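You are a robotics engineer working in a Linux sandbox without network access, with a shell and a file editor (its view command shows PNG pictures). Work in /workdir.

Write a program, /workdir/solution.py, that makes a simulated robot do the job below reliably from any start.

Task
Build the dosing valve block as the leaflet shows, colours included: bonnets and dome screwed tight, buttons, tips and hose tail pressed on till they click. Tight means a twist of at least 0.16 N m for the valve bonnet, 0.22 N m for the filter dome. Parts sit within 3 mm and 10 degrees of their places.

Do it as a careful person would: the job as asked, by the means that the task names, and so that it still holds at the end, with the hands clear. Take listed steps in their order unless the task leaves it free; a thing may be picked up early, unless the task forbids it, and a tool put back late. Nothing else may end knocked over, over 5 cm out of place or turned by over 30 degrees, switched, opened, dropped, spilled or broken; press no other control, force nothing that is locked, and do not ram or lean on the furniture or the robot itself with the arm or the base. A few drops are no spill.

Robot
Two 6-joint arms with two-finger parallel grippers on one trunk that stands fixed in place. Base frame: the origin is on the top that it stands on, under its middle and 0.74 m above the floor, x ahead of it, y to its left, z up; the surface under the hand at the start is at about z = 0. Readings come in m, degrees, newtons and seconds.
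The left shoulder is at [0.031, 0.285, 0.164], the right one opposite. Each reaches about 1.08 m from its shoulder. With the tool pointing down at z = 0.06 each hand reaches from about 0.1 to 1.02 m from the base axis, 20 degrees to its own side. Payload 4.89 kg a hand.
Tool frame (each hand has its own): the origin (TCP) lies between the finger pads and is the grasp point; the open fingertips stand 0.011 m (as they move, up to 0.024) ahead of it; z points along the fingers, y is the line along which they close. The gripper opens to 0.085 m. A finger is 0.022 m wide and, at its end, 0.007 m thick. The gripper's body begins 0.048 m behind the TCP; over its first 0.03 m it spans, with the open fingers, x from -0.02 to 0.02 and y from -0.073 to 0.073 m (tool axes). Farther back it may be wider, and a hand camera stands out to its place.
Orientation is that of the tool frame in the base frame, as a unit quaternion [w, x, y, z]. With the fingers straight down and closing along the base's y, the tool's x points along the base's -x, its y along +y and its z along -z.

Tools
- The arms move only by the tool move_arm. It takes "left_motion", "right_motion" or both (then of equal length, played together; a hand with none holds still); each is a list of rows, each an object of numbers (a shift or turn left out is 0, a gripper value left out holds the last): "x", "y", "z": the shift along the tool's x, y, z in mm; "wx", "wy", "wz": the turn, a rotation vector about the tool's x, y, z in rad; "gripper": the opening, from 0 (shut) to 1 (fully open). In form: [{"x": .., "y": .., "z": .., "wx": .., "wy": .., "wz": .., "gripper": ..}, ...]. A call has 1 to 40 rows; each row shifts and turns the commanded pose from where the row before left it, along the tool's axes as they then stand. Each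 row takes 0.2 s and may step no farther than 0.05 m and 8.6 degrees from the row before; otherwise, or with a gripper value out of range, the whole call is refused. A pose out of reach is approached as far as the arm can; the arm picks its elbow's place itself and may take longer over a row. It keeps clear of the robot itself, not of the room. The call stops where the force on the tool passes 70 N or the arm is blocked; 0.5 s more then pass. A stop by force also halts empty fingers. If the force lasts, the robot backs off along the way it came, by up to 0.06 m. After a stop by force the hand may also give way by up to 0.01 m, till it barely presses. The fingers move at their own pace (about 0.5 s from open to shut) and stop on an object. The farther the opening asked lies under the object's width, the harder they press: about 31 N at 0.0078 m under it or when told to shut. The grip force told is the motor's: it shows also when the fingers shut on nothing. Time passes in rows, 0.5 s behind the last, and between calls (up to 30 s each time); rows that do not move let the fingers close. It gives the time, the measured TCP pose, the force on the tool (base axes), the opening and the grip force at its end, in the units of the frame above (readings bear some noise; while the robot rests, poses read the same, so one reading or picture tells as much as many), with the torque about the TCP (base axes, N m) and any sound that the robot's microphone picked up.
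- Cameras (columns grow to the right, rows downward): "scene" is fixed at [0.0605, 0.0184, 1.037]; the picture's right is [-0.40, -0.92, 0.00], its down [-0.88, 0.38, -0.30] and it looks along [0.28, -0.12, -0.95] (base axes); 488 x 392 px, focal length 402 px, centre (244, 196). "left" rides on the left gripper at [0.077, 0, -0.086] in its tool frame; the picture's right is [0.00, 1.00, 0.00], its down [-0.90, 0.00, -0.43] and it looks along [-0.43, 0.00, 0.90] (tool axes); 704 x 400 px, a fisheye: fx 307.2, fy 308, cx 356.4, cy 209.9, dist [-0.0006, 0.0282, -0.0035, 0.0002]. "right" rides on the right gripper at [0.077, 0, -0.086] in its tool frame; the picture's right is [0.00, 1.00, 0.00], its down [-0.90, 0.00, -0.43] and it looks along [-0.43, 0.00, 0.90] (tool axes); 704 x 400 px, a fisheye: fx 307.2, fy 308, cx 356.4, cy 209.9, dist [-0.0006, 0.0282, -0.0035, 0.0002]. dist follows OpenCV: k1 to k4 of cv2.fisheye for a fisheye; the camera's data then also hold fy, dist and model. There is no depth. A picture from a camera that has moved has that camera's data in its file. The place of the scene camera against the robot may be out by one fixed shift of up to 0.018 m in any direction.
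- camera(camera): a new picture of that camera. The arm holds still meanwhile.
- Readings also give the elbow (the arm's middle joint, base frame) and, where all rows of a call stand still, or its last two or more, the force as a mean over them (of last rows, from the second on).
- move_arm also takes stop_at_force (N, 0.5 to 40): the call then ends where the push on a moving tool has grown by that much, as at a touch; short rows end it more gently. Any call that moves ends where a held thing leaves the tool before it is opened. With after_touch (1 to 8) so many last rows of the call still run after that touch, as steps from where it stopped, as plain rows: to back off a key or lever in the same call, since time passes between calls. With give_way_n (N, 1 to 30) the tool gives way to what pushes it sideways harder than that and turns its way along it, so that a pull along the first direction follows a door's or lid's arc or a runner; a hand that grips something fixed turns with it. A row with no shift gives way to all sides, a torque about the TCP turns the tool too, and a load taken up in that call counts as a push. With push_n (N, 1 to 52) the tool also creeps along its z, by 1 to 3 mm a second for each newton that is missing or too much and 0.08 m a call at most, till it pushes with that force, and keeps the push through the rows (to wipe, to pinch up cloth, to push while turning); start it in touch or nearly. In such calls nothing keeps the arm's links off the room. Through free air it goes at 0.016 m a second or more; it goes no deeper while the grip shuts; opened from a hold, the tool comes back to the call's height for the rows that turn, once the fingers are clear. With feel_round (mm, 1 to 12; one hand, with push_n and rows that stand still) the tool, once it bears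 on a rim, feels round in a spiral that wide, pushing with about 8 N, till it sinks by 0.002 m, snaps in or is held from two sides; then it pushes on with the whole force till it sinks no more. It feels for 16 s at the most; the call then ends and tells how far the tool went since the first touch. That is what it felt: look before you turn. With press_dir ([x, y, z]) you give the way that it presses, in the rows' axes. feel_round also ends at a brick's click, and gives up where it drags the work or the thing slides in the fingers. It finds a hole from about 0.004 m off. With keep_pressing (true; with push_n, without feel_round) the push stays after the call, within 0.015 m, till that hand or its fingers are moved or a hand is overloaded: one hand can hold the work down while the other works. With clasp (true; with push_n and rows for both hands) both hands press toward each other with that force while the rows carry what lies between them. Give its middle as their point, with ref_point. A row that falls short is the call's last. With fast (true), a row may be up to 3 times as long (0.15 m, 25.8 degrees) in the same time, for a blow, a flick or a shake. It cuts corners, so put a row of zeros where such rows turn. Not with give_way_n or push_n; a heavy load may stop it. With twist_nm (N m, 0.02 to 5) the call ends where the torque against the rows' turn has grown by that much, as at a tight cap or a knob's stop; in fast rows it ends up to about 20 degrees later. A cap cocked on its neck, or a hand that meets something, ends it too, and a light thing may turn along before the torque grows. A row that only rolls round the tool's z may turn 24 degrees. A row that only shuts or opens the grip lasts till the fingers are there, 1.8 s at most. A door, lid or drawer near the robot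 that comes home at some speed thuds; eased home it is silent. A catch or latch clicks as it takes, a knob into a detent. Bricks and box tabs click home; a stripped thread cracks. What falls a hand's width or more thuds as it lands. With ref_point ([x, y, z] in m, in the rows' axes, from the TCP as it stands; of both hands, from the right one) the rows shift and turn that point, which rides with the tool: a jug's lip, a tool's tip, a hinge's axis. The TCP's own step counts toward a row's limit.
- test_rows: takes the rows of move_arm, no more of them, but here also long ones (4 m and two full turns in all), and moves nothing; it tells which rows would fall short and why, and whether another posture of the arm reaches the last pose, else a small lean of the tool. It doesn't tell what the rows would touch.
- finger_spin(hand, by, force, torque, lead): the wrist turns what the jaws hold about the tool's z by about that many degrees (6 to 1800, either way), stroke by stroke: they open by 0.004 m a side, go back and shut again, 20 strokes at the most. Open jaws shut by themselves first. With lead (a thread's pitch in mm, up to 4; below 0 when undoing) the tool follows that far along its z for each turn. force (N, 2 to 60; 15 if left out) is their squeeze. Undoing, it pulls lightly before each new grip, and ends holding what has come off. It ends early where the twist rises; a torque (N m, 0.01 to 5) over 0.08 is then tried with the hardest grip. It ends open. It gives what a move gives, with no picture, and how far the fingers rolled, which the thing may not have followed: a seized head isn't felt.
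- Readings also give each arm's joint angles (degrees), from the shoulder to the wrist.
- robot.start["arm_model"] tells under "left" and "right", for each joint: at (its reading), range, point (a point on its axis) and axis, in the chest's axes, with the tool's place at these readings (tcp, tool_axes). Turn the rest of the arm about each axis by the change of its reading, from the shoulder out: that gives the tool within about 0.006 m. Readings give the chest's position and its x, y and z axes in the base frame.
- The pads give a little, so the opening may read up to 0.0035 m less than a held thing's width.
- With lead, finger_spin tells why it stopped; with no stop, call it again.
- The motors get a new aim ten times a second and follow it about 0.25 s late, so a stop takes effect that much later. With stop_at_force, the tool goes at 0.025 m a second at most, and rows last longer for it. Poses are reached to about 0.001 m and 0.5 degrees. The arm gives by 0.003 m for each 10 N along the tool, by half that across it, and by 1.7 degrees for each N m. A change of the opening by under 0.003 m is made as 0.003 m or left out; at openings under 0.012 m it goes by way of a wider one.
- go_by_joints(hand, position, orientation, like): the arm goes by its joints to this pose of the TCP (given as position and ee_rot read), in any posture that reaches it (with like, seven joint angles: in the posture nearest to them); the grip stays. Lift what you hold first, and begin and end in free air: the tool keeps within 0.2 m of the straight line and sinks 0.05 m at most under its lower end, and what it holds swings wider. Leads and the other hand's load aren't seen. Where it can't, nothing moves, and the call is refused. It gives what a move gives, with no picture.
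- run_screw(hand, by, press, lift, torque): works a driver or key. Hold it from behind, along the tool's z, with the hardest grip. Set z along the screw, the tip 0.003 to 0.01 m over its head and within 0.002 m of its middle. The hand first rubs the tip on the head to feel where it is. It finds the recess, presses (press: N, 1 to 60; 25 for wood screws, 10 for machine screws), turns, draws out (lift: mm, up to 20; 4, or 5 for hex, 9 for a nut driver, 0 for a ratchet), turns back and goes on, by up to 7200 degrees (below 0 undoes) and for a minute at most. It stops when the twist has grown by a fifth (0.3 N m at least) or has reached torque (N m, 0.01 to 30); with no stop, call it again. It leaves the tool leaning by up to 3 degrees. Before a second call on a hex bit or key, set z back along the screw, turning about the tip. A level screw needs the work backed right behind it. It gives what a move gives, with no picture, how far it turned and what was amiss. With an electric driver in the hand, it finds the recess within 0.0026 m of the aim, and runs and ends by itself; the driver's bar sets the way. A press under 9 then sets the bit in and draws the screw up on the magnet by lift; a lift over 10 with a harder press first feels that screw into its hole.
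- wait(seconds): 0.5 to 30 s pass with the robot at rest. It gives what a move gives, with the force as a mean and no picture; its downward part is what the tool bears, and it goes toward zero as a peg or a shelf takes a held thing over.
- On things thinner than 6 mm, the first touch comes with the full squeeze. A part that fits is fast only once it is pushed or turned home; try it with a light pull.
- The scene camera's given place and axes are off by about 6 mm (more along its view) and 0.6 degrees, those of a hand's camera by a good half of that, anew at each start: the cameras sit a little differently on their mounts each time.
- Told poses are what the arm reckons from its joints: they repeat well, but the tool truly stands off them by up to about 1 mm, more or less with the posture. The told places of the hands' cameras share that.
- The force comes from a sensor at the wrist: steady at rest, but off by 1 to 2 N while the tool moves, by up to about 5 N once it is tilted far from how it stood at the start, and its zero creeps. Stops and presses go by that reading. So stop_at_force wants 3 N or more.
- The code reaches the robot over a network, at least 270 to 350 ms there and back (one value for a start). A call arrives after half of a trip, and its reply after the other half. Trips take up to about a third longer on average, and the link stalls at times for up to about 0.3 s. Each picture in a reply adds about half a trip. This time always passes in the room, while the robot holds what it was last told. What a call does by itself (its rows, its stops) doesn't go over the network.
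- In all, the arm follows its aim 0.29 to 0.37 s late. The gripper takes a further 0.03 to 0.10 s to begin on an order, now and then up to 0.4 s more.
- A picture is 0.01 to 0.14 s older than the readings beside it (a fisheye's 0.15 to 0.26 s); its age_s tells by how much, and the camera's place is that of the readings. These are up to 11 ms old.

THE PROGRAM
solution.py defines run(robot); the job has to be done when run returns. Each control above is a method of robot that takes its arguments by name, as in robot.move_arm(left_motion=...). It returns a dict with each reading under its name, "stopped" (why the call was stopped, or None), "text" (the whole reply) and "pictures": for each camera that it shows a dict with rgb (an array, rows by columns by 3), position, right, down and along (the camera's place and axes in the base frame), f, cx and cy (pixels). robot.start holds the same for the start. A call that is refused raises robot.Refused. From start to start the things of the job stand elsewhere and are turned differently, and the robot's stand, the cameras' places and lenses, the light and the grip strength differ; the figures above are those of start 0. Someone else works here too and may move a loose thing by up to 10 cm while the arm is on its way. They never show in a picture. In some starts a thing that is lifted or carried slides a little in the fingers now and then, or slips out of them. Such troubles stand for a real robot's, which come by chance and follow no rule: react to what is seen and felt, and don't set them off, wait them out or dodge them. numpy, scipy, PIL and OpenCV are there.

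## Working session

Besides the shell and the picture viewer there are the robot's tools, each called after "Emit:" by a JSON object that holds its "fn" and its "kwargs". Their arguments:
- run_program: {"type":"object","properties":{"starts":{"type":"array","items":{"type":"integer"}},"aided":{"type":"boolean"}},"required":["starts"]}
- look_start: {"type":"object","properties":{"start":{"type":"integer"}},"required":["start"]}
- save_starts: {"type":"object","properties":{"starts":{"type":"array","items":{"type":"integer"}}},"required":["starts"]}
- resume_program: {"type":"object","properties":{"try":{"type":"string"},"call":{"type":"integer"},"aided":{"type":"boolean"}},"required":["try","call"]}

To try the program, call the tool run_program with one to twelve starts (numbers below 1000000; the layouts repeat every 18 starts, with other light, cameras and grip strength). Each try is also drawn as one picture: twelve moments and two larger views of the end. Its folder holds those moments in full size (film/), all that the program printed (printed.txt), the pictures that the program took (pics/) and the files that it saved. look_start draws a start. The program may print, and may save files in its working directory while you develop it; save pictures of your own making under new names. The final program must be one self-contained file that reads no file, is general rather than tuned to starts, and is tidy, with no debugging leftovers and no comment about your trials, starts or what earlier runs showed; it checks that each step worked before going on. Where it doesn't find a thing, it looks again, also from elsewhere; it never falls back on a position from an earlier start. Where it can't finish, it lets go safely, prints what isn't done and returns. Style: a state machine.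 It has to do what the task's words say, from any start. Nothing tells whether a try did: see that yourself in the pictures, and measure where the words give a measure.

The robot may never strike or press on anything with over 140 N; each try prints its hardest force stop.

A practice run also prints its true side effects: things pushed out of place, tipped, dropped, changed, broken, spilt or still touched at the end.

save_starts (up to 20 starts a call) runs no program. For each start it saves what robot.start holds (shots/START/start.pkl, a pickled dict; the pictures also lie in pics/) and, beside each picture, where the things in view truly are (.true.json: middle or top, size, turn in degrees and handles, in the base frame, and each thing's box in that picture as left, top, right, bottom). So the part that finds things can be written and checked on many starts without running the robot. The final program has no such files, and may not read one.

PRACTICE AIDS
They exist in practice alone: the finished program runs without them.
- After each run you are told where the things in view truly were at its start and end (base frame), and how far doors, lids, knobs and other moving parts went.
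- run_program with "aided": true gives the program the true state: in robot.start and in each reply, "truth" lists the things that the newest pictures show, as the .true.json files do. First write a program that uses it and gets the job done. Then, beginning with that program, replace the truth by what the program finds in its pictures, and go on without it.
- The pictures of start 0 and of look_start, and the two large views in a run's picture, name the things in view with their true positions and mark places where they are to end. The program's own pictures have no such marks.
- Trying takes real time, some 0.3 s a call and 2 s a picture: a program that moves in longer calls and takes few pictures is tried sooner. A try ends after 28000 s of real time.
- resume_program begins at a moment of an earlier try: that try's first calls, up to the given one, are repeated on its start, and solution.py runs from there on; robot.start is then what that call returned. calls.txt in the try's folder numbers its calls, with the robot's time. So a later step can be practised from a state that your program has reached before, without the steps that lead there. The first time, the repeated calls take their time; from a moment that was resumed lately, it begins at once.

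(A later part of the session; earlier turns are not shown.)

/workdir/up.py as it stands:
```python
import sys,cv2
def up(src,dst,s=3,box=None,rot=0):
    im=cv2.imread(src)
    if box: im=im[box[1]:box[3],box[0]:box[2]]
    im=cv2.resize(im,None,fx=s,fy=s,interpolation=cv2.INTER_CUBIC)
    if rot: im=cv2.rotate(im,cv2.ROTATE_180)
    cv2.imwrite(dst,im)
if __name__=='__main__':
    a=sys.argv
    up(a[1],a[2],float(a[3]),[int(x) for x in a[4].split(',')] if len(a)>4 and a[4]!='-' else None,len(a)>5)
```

View /workdir/v/m0.png

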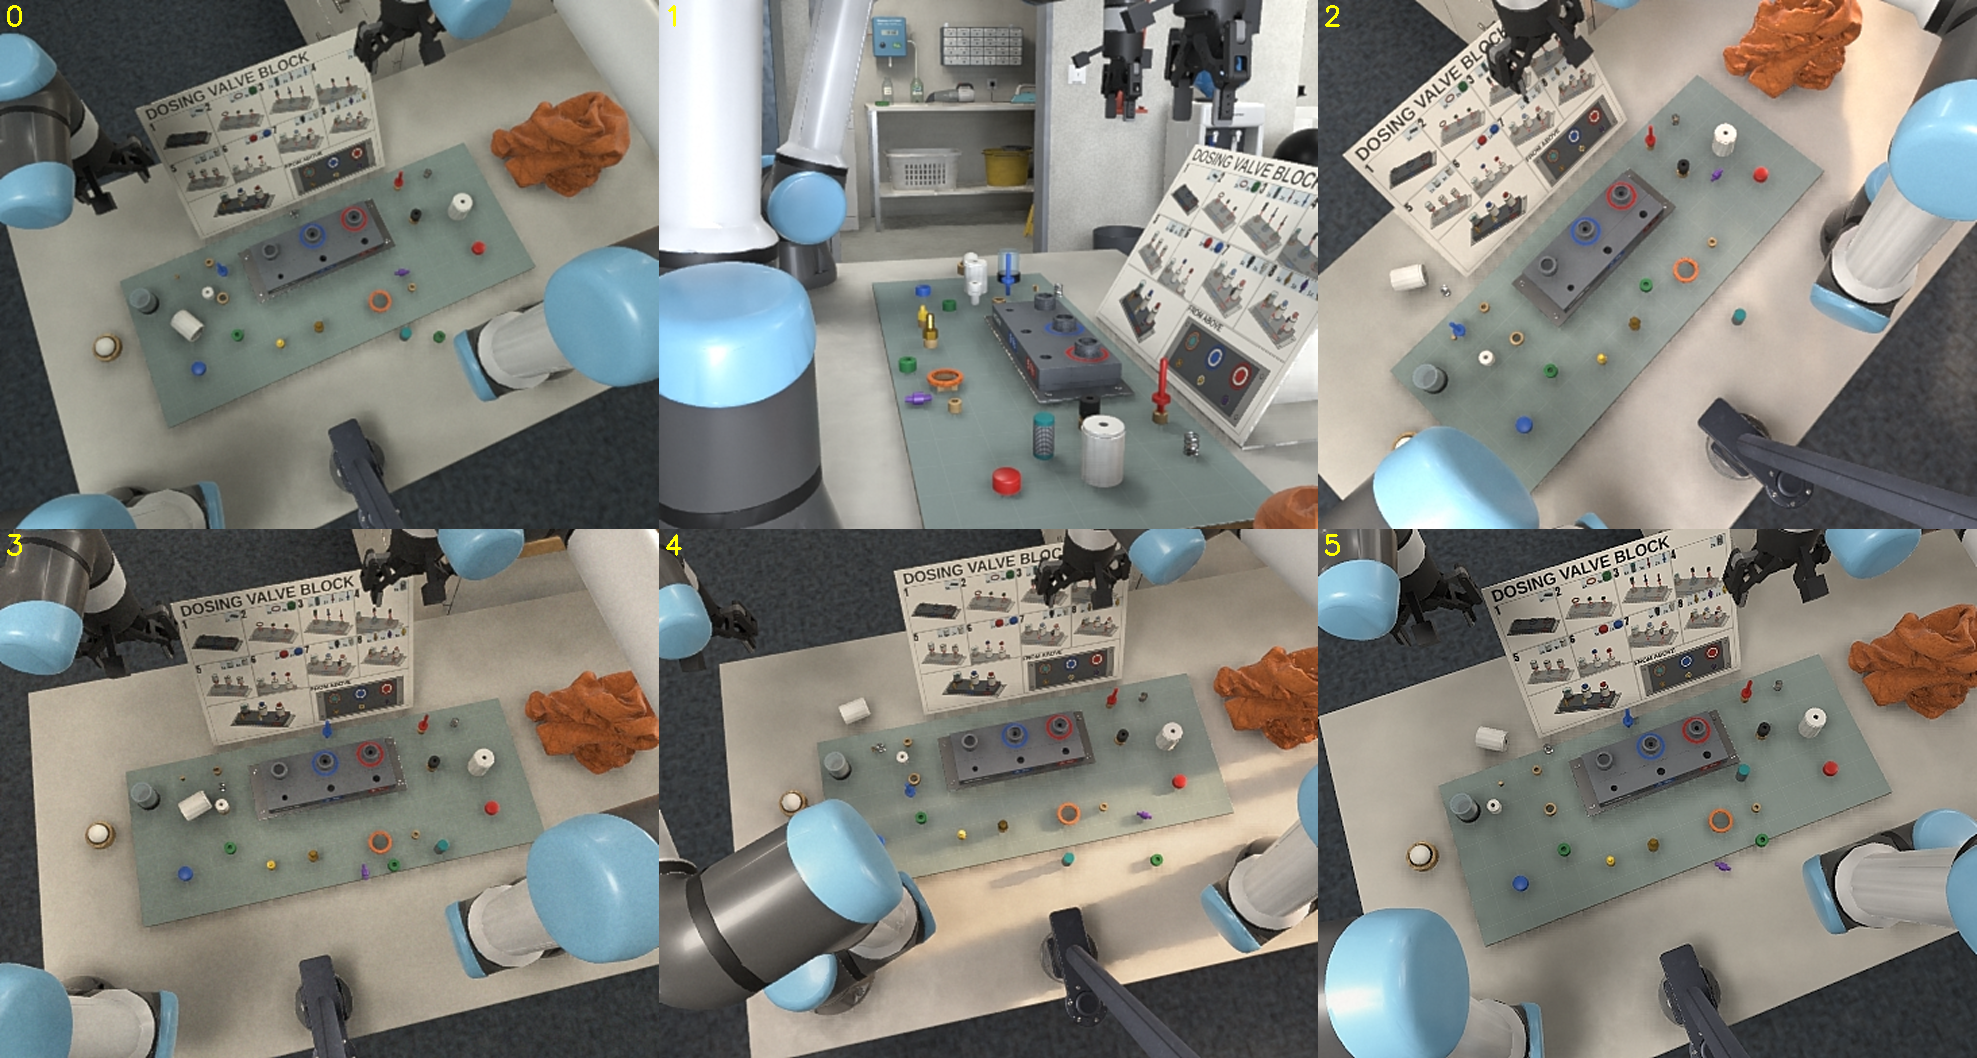

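View /workdir/v/m1.png

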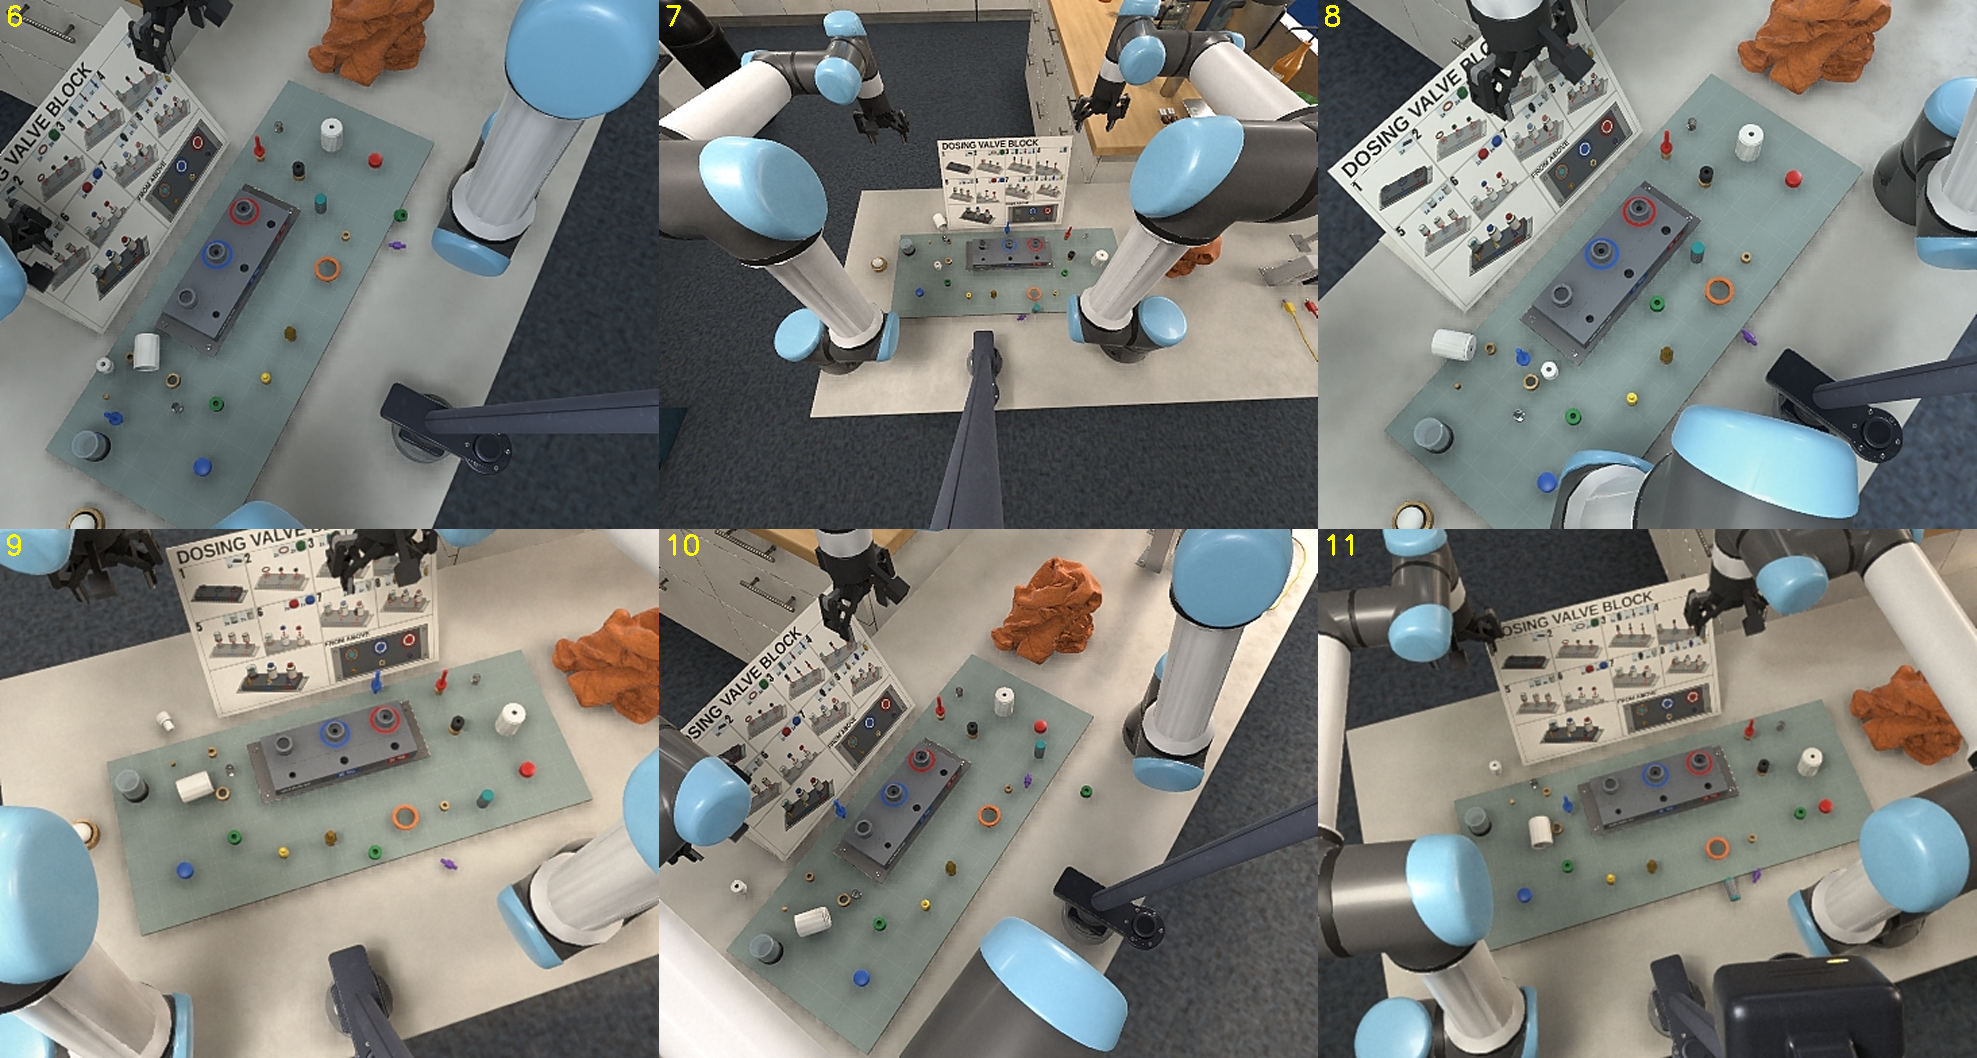

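View /workdir/v/m2.png

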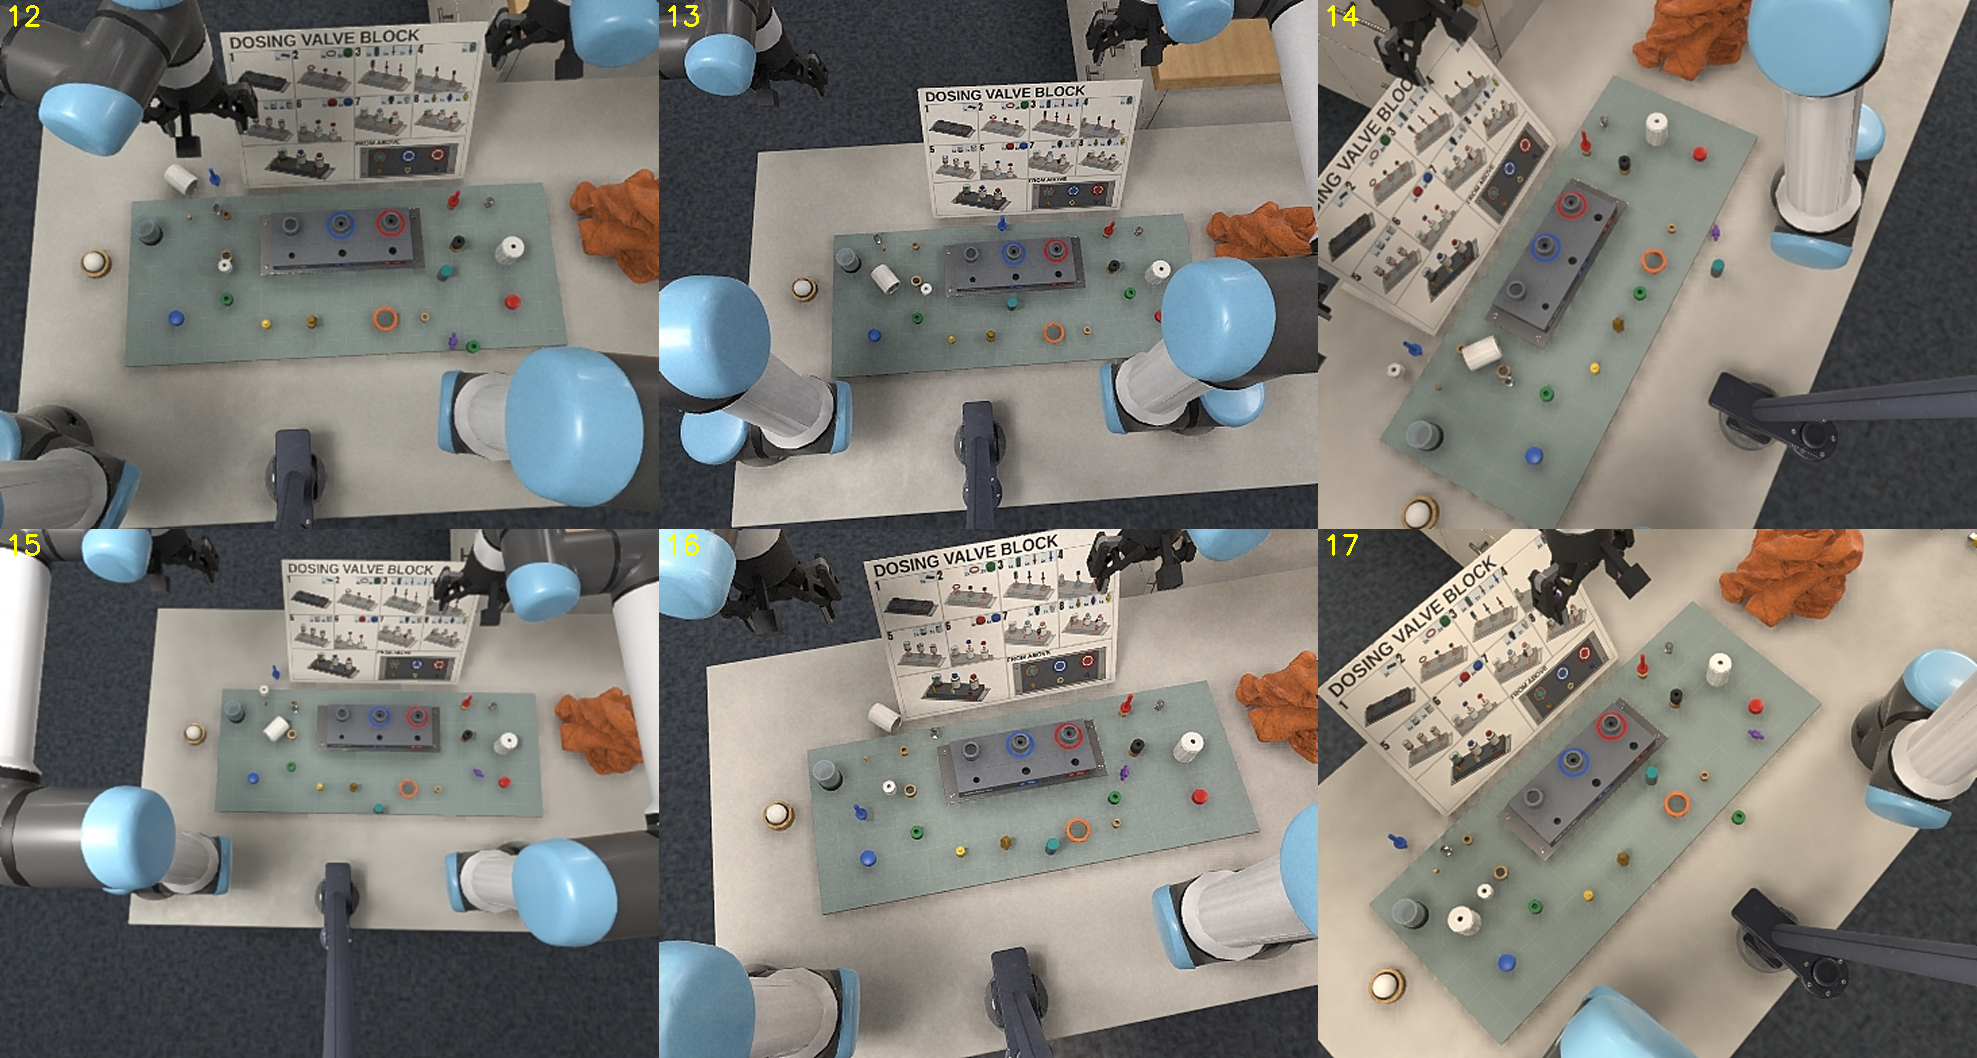

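```bash
cd /workdir; cat > solution.py <<'E'
import numpy as np, os, sys, time, pickle
from scipy.spatial.transform import Rotation as Rot
def q2R(q): return Rot.from_quat([q[1],q[2],q[3],q[0]]).as_matrix()
def down(yaw=0,pitch=0):
    R0=np.diag([-1.,1,-1])
    return Rot.from_euler('z',yaw,degrees=True).as_matrix()@R0@Rot.from_euler('y',pitch,degrees=True).as_matrix()
class B:
    def __init__(s,robot):
        s.r=robot; s.last=robot.start
    def pose(s,h): return np.array(s.last[h+'_position']),q2R(s.last[h+'_ee_rot'])
    def go(s,h,p,R,g=None,**kw):
        p0,R0=s.pose(h); p=np.array(p,float)
        w=Rot.from_matrix(R0.T@R).as_rotvec()
        n=int(max(1,np.ceil(np.linalg.norm(p-p0)/0.045),np.ceil(np.degrees(np.linalg.norm(w))/8)))
        rows=[];Rc=R0
        for i in range(n):
            d=Rc.T@(p-p0)/n*1000
            row=dict(x=d[0],y=d[1],z=d[2],wx=w[0]/n,wy=w[1]/n,wz=w[2]/n)
            if g is not None: row['gripper']=g
            rows.append({k:float(v) for k,v in row.items()}); Rc=Rc@Rot.from_rotvec(w/n).as_matrix()
        t=time.time()
        s.last=s.r.move_arm(**{h+'_motion':rows},**kw)
        p1,R1=s.pose(h)
        print(h,'n',n,'err',np.round((p1-p)*1000,1),np.round(np.degrees(Rot.from_matrix(R.T@R1).as_rotvec()),2),s.last['stopped'],list(s.last.get('pictures',{})),'t',s.last['time_s'],'real',round(time.time()-t,2),s.last[h+'_joint angles'])
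        return s.last
    def pic(s,h):
        t=time.time()
        r=s.r.camera(camera=h); print('pic',round(time.time()-t,2)); return r
def run(robot):
    print(os.getcwd(),sys.path,os.path.exists('/workdir/up.py'),[x for x in dir(robot) if x[0]!='_'])
    b=B(robot)
    print(robot.start.get('truth'))
    r=b.go('left',[0.40,0.30,0.25],down(0)); print(r['text']); print(r.keys())
    r=b.pic('left'); print(r['text']); print(r.keys())
    b.go('right',[0.42,-0.09,0.27],down(0,0)); b.pic('right')
    b.go('right',[0.50,-0.09,0.22],down(0,-25)); b.pic('right')
    b.go('right',[0.55,-0.16,0.2],down(0,-25)); b.pic('right')
    b.go('right',[0.55,-0.02,0.2],down(0,-25)); b.pic('right')
    b.go('right',[0.51,-0.16,0.12],down(0,-25)); b.pic('right')
    b.go('right',[0.51,-0.02,0.12],down(0,-25)); b.pic('right')
    b.go('right',[0.42,-0.09,0.15],down(0,0)); r=b.pic('right'); print(r.get('truth'))
    b.go('right',[0.42,-0.10,0.11],down(0,0)); b.pic('right')
    b.go('right',[0.42,-0.01,0.11],down(0,0)); b.pic('right')
    b.go('right',[0.42,-0.34,0.13],down(0,0)); b.pic('right')
    b.go('right',[0.26,-0.19,0.08],down(0,0)); b.pic('right')
    b.go('right',[0.26,0.0,0.08],down(0,0)); b.pic('right')
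    b.go('right',[0.3,-0.3,0.25],down(0,0))
    b.go('left',[0.42,0.15,0.11],down(0)); b.pic('left')
    b.go('left',[0.42,0.25,0.11],down(0)); b.pic('left')
    b.go('left',[0.3,0.15,0.08],down(0)); r=b.pic('left'); print(r.get('truth'))
E
```

```text
(no output)
```

Emit:
{"fn": "run_program", "kwargs": {"starts": [0], "aided": true}}

```text
start 0: the program ran to its end; ended at 40 s after 33 calls; force stops 0; side effects: none; picture: runs/002_start0/film.png
truly, at the start (base frame, m): valve seat middle [0.305, 0.115, 0.016], turned -90.0 degrees; blue valve stem middle [0.431, 0.095, 0.045], turned -94.0 degrees; valve spring middle [0.494, -0.081, 0.019], turned 122.0 degrees; white nozzle middle [0.4, 0.136, 0.027], turned 38.0 degrees; valve seat middle [0.146, -0.242, 0.007], turned 100.0 degrees; red valve stem middle [0.465, -0.305, 0.045], turned -90.0 degrees; valve spring middle [0.465, -0.375, 0.019], turned -90.0 degrees; black nozzle middle [0.385, -0.305, 0.027], turned -90.0 degrees; inlet filter middle [0.175, -0.181, 0.021], turned -30.0 degrees; bowl gasket middle [0.255, -0.165, 0.019], turned -90.0 degrees; valve bonnet middle [0.358, 0.195, 0.029], turned 26.0 degrees; blue valve button middle [0.275, 0.205, 0.017], turned -90.0 degrees; yellow metering tip middle [0.255, 0.045, 0.026], turned -90.0 degrees; valve bonnet middle [0.365, -0.395, 0.035], turned -90.0 degrees; red valve button middle [0.275, -0.395, 0.017], turned -90.0 degrees; purple metering tip middle [0.291, -0.231, 0.016], turned 75.0 degrees
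truly, at the end (base frame, m): valve seat middle [0.305, 0.115, 0.016], turned -90.0 degrees; blue valve stem middle [0.431, 0.095, 0.045], turned -94.0 degrees; valve spring middle [0.494, -0.081, 0.019], turned 122.0 degrees; white nozzle middle [0.4, 0.136, 0.027], turned 38.0 degrees; valve seat middle [0.146, -0.242, 0.007], turned 100.0 degrees; red valve stem middle [0.465, -0.305, 0.045], turned -90.0 degrees; valve spring middle [0.465, -0.375, 0.019], turned -90.0 degrees; black nozzle middle [0.385, -0.305, 0.027], turned -90.0 degrees; inlet filter middle [0.175, -0.181, 0.021], turned -30.0 degrees; bowl gasket middle [0.255, -0.165, 0.019], turned -90.0 degrees; valve bonnet middle [0.358, 0.195, 0.029], turned 26.0 degrees; blue valve button middle [0.275, 0.205, 0.017], turned -90.0 degrees; yellow metering tip middle [0.255, 0.045, 0.026], turned -90.0 degrees; valve bonnet middle [0.365, -0.395, 0.035], turned -90.0 degrees; red valve button middle [0.275, -0.395, 0.017], turned -90.0 degrees; purple metering tip middle [0.291, -0.231, 0.016], turned 75.0 degrees
 132.3, 127.1, 89.7, 5.3]
pic 1.66
left n 4 err [-0.3  0.1 -0.4] [ 0.   -0.23  0.  ] None [] t 38.9 real 1.68 [26.7, -7.5, 0.0, 139.8, 132.5, 90.1, 26.7]
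pic 1.79
[{'name': 'valve seat', 'centre': [0.305, 0.115, 0.016], 'size': [0.022, 0.022, 0.014], 'yaw': -90.0, 'tilt': 0, 'foot_top_z': [0.009, 0.023]}, {'name': 'blue valve stem', 'centre': [0.431, 0.095, 0.045], 'size': [0.02, 0.02, 0.072], 'yaw': -94.0, 'tilt': 0, 'foot_top_z': [0.009, 0.081]}, {'name': 'valve spring', 'centre': [0.494, -0.081, 0.019], 'size': [0.015, 0.015, 0.02], 'yaw': 122.0, 'tilt': 0, 'foot_top_z': [0.009, 0.029]}, {'name': 'white nozzle', 'centre': [0.4, 0.136, 0.027], 'size': [0.022, 0.022, 0.035], 'yaw': 38.0, 'tilt': 0, 'foot_top_z': [0.009, 0.044]}, {'name': 'valve seat', 'centre': [0.146, -0.242, 0.007], 'size': [0.022, 0.022, 0.014], 'yaw': 100.0, 'tilt': 0, 'foot_top_z': [0.0, 0.014]}, {'name': 'red valve stem', 'centre': [0.465, -0.305, 0.045], 'size': [0.02, 0.02, 0.072], 'yaw': -90.0, 'tilt': 0, 'foot_top_z': [0.009, 0.081]}, {'name': 'valve spring', 'centre': [0.465, -0.375, 0.019], 'size': [0.015, 0.015, 0.02], 'yaw': -90.0, 'tilt': 0, 'foot_top_z': [0.009, 0.029]}, {'name': 'black nozzle', 'centre': [0.385, -0.305, 0.027], 'size': [0.022, 0.022, 0.035], 'yaw': -90.0, 'tilt': 0, 'foot_top_z': [0.009, 0.044]}, {'name': 'inlet filter', 'centre': [0.175, -0.181, 0.021], 'size': [0.02, 0.02, 0.042], 'yaw': -30.0, 'tilt': 0, 'foot_top_z': [0.0, 0.042]}, {'name': 'bowl gasket', 'centre': [0.255, -0.165, 0.019], 'size': [0.043, 0.043, 0.005], 'yaw': -90.0, 'tilt': 0, 'foot_top_z': [0.016, 0.021]}, {'name': 'valve bonnet', 'centre': [0.358, 0.195, 0.029], 'size': [0.039, 0.039, 0.052], 'yaw': 26.0, 'tilt': 90, 'foot_top_z': [0.009, 0.048]}, {'name': 'blue valve button', 'centre': [0.275, 0.205, 0.017], 'size': [0.026, 0.026, 0.015], 'yaw': -90.0, 'tilt': 0, 'foot_top_z': [0.009, 0.024]}, {'name': 'yellow metering tip', 'centre': [0.255, 0.045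, 0.026], 'size': [0.014, 0.014, 0.03], 'yaw': -90.0, 'tilt': 0, 'foot_top_z': [0.011, 0.041]}, {'name': 'valve bonnet', 'centre': [0.365, -0.395, 0.035], 'size': [0.039, 0.039, 0.052], 'yaw': -90.0, 'tilt': 0, 'foot_top_z': [0.009, 0.061]}, {'name': 'red valve button', 'centre': [0.275, -0.395, 0.017], 'size': [0.026, 0.026, 0.015], 'yaw': -90.0, 'tilt': 0, 'foot_top_z': [0.009, 0.024]}, {'name': 'purple metering tip', 'centre': [0.291, -0.231, 0.016], 'size': [0.014, 0.014, 0.03], 'yaw': 75.0, 'tilt': 90, 'foot_top_z': [0.009, 0.023]}]
```

```bash
cd /workdir; ls -R runs/002_start0 | head -80; cut -c1-400 runs/002_start0/printed.txt; cat runs/002_start0/calls.txt | head -8 | cut -c1-300
```

```text
runs/002_start0:
calls.txt
film
film.png
pics
printed.txt
solution.py

runs/002_start0/film:
00_0s.png
01_7s.png
02_7s.png
03_13s.png
04_19s.png
05_19s.png
06_24s.png
07_24s.png
08_29s.png
09_35s.png
10_35s.png
11_40s.png

runs/002_start0/pics:
000_left.json
000_left.png
000_right.json
000_right.png
000_scene.json
000_scene.png
002_left.json
002_left.png
004_right.json
004_right.png
007_right.json
007_right.png
009_right.json
009_right.png
011_right.json
011_right.png
014_right.json
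014_right.png
016_right.json
016_right.png
018_right.json
018_right.png
021_right.json
021_right.png
023_right.json
023_right.png
026_right.json
026_right.png
028_right.json
028_right.png
031_right.json
031_right.png
034_left.json
034_left.png
037_left.json
037_left.png
039_left.json
039_left.png
[{'name': 'valve seat', 'centre': [0.305, 0.115, 0.016], 'size': [0.022, 0.022, 0.014], 'yaw': -90.0, 'tilt': 0, 'foot_top_z': [0.009, 0.023]}, {'name': 'blue valve stem', 'centre': [0.431, 0.095, 0.045], 'size': [0.02, 0.02, 0.072], 'yaw': -94.0, 'tilt': 0, 'foot_top_z': [0.009, 0.081]}, {'name': 'valve spring', 'centre': [0.494, -0.081, 0.019], 'size': [0.015, 0.015, 0.02], 'yaw': 122.0, 'tilt':
left n 5 err [-0.1  0.2 -0.6] [ 0.23 -0.23  0.  ] None [] t 1.8 real 1.99 [-2.5, -21.0, 0.0, 121.2, 100.4, 89.8, -2.5]
time_s: 1.8
left_position: [0.3999, 0.3002, 0.2494]
left_ee_rot: [0.002, 0.0, 1.0, -0.002]
left_force: [0.1, -0.5, 0.6]
left_wrist_torque: [0.09, 0.05, 0.01]
left_finger_gap: 0.0852
left_gripper_force: 0.1
left_joint angles: [-2.5, -21.0, 0.0, 121.2, 100.4, 89.8, -2.5]
left_elbow: [-0.092, 0.406, 0.5608]
right_position: [0.5436, -0.3049, 0.3357]
right_ee_rot: [0.0, 0.0, 1.0, 0.0]
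right_force: [0.0, 0.2, 0.4]
right_wrist_torque: [-0.02, 0.0, 0.0]
right_finger_gap: 0.0852
right_gripper_force: 0.1
right_joint angles: [-2.2, -1.8, 0.0, 93.4, 91.6, 90.0, -2.2]
right_elbow: [0.0469, -0.412, 0.5888]
left joints allow a turn about the tool's z of: [170.0, -170.0]
chest position: [-0.0001, 0.0001, 0.164]
chest axes: [[1.0, 0.0001, 0.0], [-0.0001, 1.0, 0.0], [0.0, 0.0, 1.0]]
dict_keys(['stopped', 'text', 'time_s', 'left_position', 'left_ee_rot', 'left_force', 'left_wrist_torque', 'left_finger_gap', 'left_gripper_force', 'left_joint angles', 'left_elbow', 'right_position', 'right_ee_rot', 'right_force', 'right_wrist_torque', 'right_finger_gap', 'right_gripper_force', 'right_joint angles', 'right_elbow', "left joints allow a turn about the tool's z of", 'chest position'
pic 2.03
taken
dict_keys(['stopped', 'text', 'taken', 'truth', 'pictures'])
right n 6 err [-0.3  0.4  0.1] [ 0.23 -0.11  0.11] None [] t 4.5 real 2.55 [26.8, -1.9, 0.0, 103.2, 101.2, 90.2, 26.8]
pic 1.9
right n 4 err [0.  0.4 0. ] [-0.11  0.29  0.02] None [] t 6.7 real 2.16 [27.7, 2.1, 0.0, 116.3, 140.6, 101.0, 25.6]
pic 2.58
right n 2 err [ 0.7 -0.5 -0.1] [-0.25 -0.07 -0.06] None [] t 8.6 real 1.46 [17.0, 3.3, 0.0, 119.1, 146.7, 96.9, 15.4]
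pic 1.68
right n 4 err [ 0.2  0.1 -0.3] [ 0.22 -0.18 -0.05] None [] t 10.8 real 1.88 [32.1, 14.6, 0.0, 105.0, 141.3, 103.2, 29.5]
pic 1.8
right n 4 err [-0.2  0.1 -0.3] [-0.25 -0.41 -0.06] None [] t 13.1 real 1.69 [18.8, 7.3, 0.0, 130.0, 161.5, 97.7, 17.0]
pic 2.07
right n 4 err [0.4 0.4 0.2] [0.25 0.29 0.06] None [] t 15.3 real 1.65 [34.4, 18.0, 0.0, 114.2, 152.9, 103.9, 32.0]
pic 1.82
right n 4 err [-0.2  0.   0.2] [-0.23 -0.11  0.11] None [] t 17.6 real 2.16 [26.5, 3.9, 0.0, 116.1, 120.1, 89.8, 26.6]
pic 1.73
[{'name': 'valve seat', 'centre': [0.305, 0.115, 0.016], 'size': [0.022, 0.022, 0.014], 'yaw': -90.0, 'tilt': 0, 'foot_top_z': [0.009, 0.023]}, {'name': 'blue valve stem', 'centre': [0.431, 0.095, 0.045], 'size': [0.02, 0.02, 0.072], 'yaw': -94.0, 'tilt': 0, 'foot_top_z': [0.009, 0.081]}, {'name': 'valve spring', 'centre': [0.494, -0.081, 0.019], 'size': [0.015, 0.015, 0.02], 'yaw': 122.0, 'tilt':
right n 1 err [-0.3 -0.5  0.1] [-0.11  0.23  0.11] None [] t 19.2 real 1.24 [25.4, 6.5, 0.0, 120.2, 126.5, 89.8, 25.5]
pic 2.11
right n 3 err [-0.6  0.9 -0.4] [ 0.46  0.11 -0.34] None [] t 21.3 real 1.97 [34.7, 14.8, 0.0, 109.8, 124.2, 90.2, 34.4]
pic 1.85
right n 8 err [-1.5 -1.  -2.7] [-0.46  0.11  0.11] None [] t 24.3 real 2.88 [-9.3, -12.1, 0.0, 134.5, 122.2, 89.5, -9.2]
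pic 2.32
right n 5 err [ 1.6 -0.2  0.2] [ 0.11 -0.11  0.11] None [] t 26.9 real 2.57 [22.9, -17.8, 0.0, 146.8, 129.0, 90.1, 23.0]
pic 1.85
right n 5 err [-0.5  0.5 -0.2] [ 0.46 -0.23  0.11] None [] t 29.4 real 2.85 [48.1, 7.6, 0.0, 124.5, 131.9, 90.4, 48.2]
pic 2.19
right n 8 err [ 0.8 -1.2 -3.2] [-0.69 -0.11 -0.11] None [] t 32.5 real 2.67 [-4.4, -37.9, 0.0, 129.4, 91.6, 89.3, -4.5]
left n 5 err [ 0.1  0.1 -0.1] [-0.34  0.11  0.  ] None [] t 34.4 real 1.91 [19.6, 2.4, 0.0, 124.7, 126.9, 90.2, 19.6]
pic 1.71
left n 3 err [ 0.   0.4 -0.3] [ 0.34 -0.11  0.11] None [] t 36.6 real 1.89 [5.4, -5.3, 0.0, 132.3, 127.1, 89.7, 5.3]
pic 1.66
left n 4 err [-0.3  0.1 -0.4] [ 0.   -0.23  0.  ] None [] t 38.9 real 1.68 [26.7, -7.5, 0.0, 139.8, 132.5, 90.1, 26.7]
pic 1.79
[{'name': 'valve seat', 'centre': [0.305, 0.115, 0.016], 'size': [0.022, 0.022, 0.014], 'yaw': -90.0, 'tilt': 0, 'foot_top_z': [0.009, 0.023]}, {'name': 'blue valve stem', 'centre': [0.431, 0.095, 0.045], 'size': [0.02, 0.02, 0.072], 'yaw': -94.0, 'tilt': 0, 'foot_top_z': [0.009, 0.081]}, {'name': 'valve spring', 'centre': [0.494, -0.081, 0.019], 'size': [0.015, 0.015, 0.02], 'yaw': 122.0, 'tilt':
1 1.8 s move_arm
2 2.2 s camera
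3 4.5 s move_arm
4 4.8 s camera
5 6.7 s move_arm
6 7.0 s camera
7 8.6 s move_arm
8 8.9 s camera
```

View /workdir/runs/002_start0/film.png

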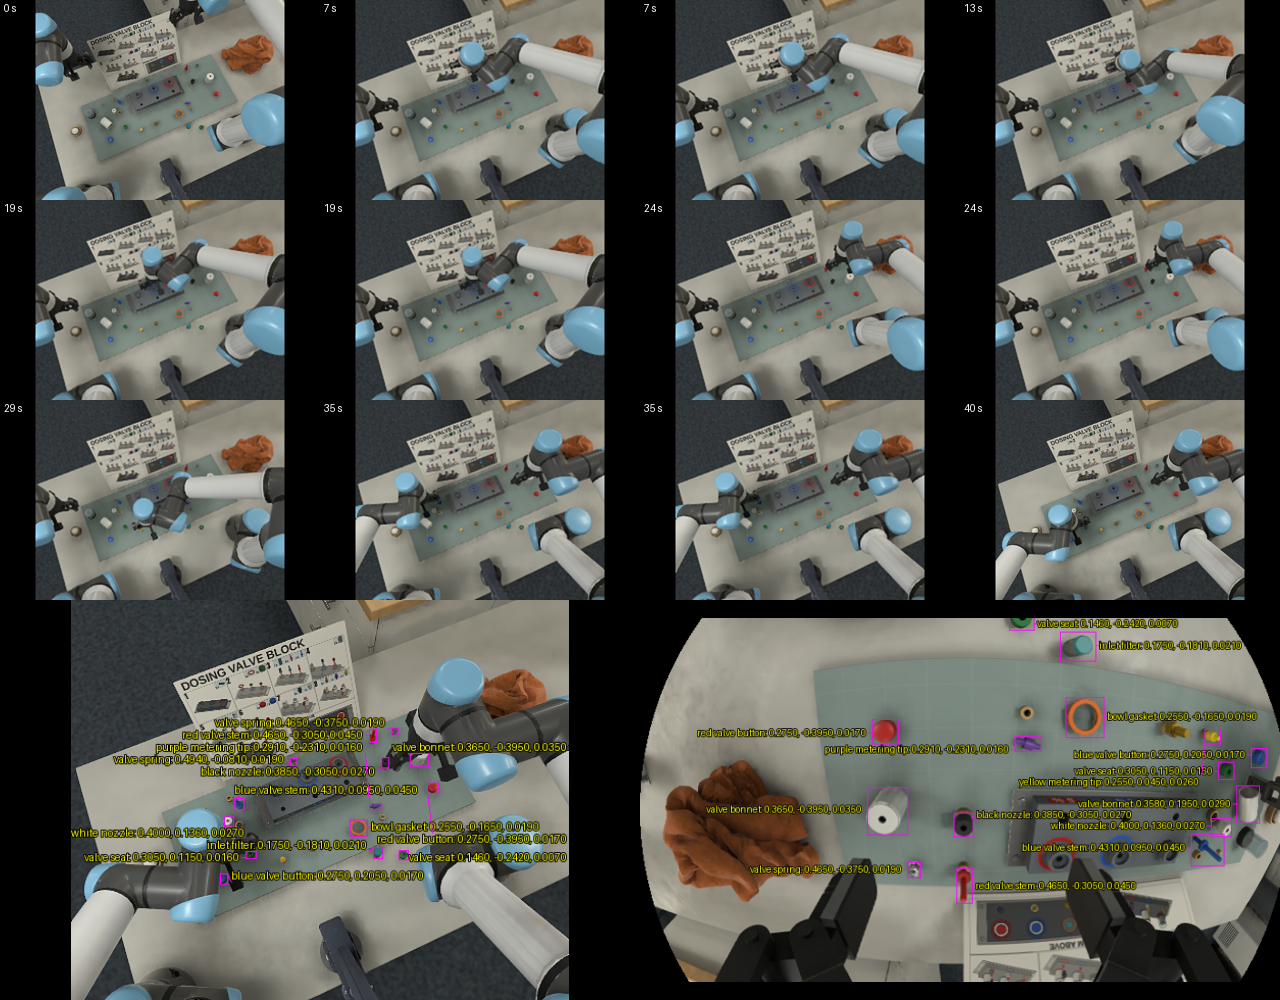

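```bash
cd /workdir; cat > mont.py <<'E'
import sys,cv2,numpy as np,glob,os
def mont(files,dst,cols=2,s=1.4,box=None,rot=True,lab=True):
    ims=[]
    for f in files:
        im=cv2.imread(f) if isinstance(f,str) else f
        if box: im=im[box[1]:box[3],box[0]:box[2]]
        im=cv2.resize(im,None,fx=s,fy=s,interpolation=cv2.INTER_CUBIC)
        if rot: im=cv2.rotate(im,cv2.ROTATE_180)
        if lab and isinstance(f,str): cv2.putText(im,os.path.basename(f)[:-4],(5,18),0,0.55,(0,255,255),1)
        ims.append(im)
    H=max(i.shape[0] for i in ims);W=max(i.shape[1] for i in ims)
    ims=[cv2.copyMakeBorder(i,0,H-i.shape[0],0,W-i.shape[1],0) for i in ims]
    while len(ims)%cols: ims.append(np.zeros_like(ims[0]))
    cv2.imwrite(dst,np.vstack([np.hstack(ims[i:i+cols]) for i in range(0,len(ims),cols)]))
if __name__=='__main__':
    a=sys.argv
    box=None if a[4]=='-' else [int(x) for x in a[4].split(',')]
    mont(a[5:],a[1],int(a[2]),float(a[3]),box,rot=os.environ.get('ROT','1')=='1')
E
P=runs/002_start0/pics; python3 mont.py v/a.png 2 1.4 - $P/{007,009,011,014}_right.png;  python3 mont.py v/b.png 2 1.4 - $P/{021,023,026,028}_right.png; python3 mont.py v/c.png 2 1.4 - $P/031_right.png $P/{034,037,039}_left.png
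```

```text
(no output)
```

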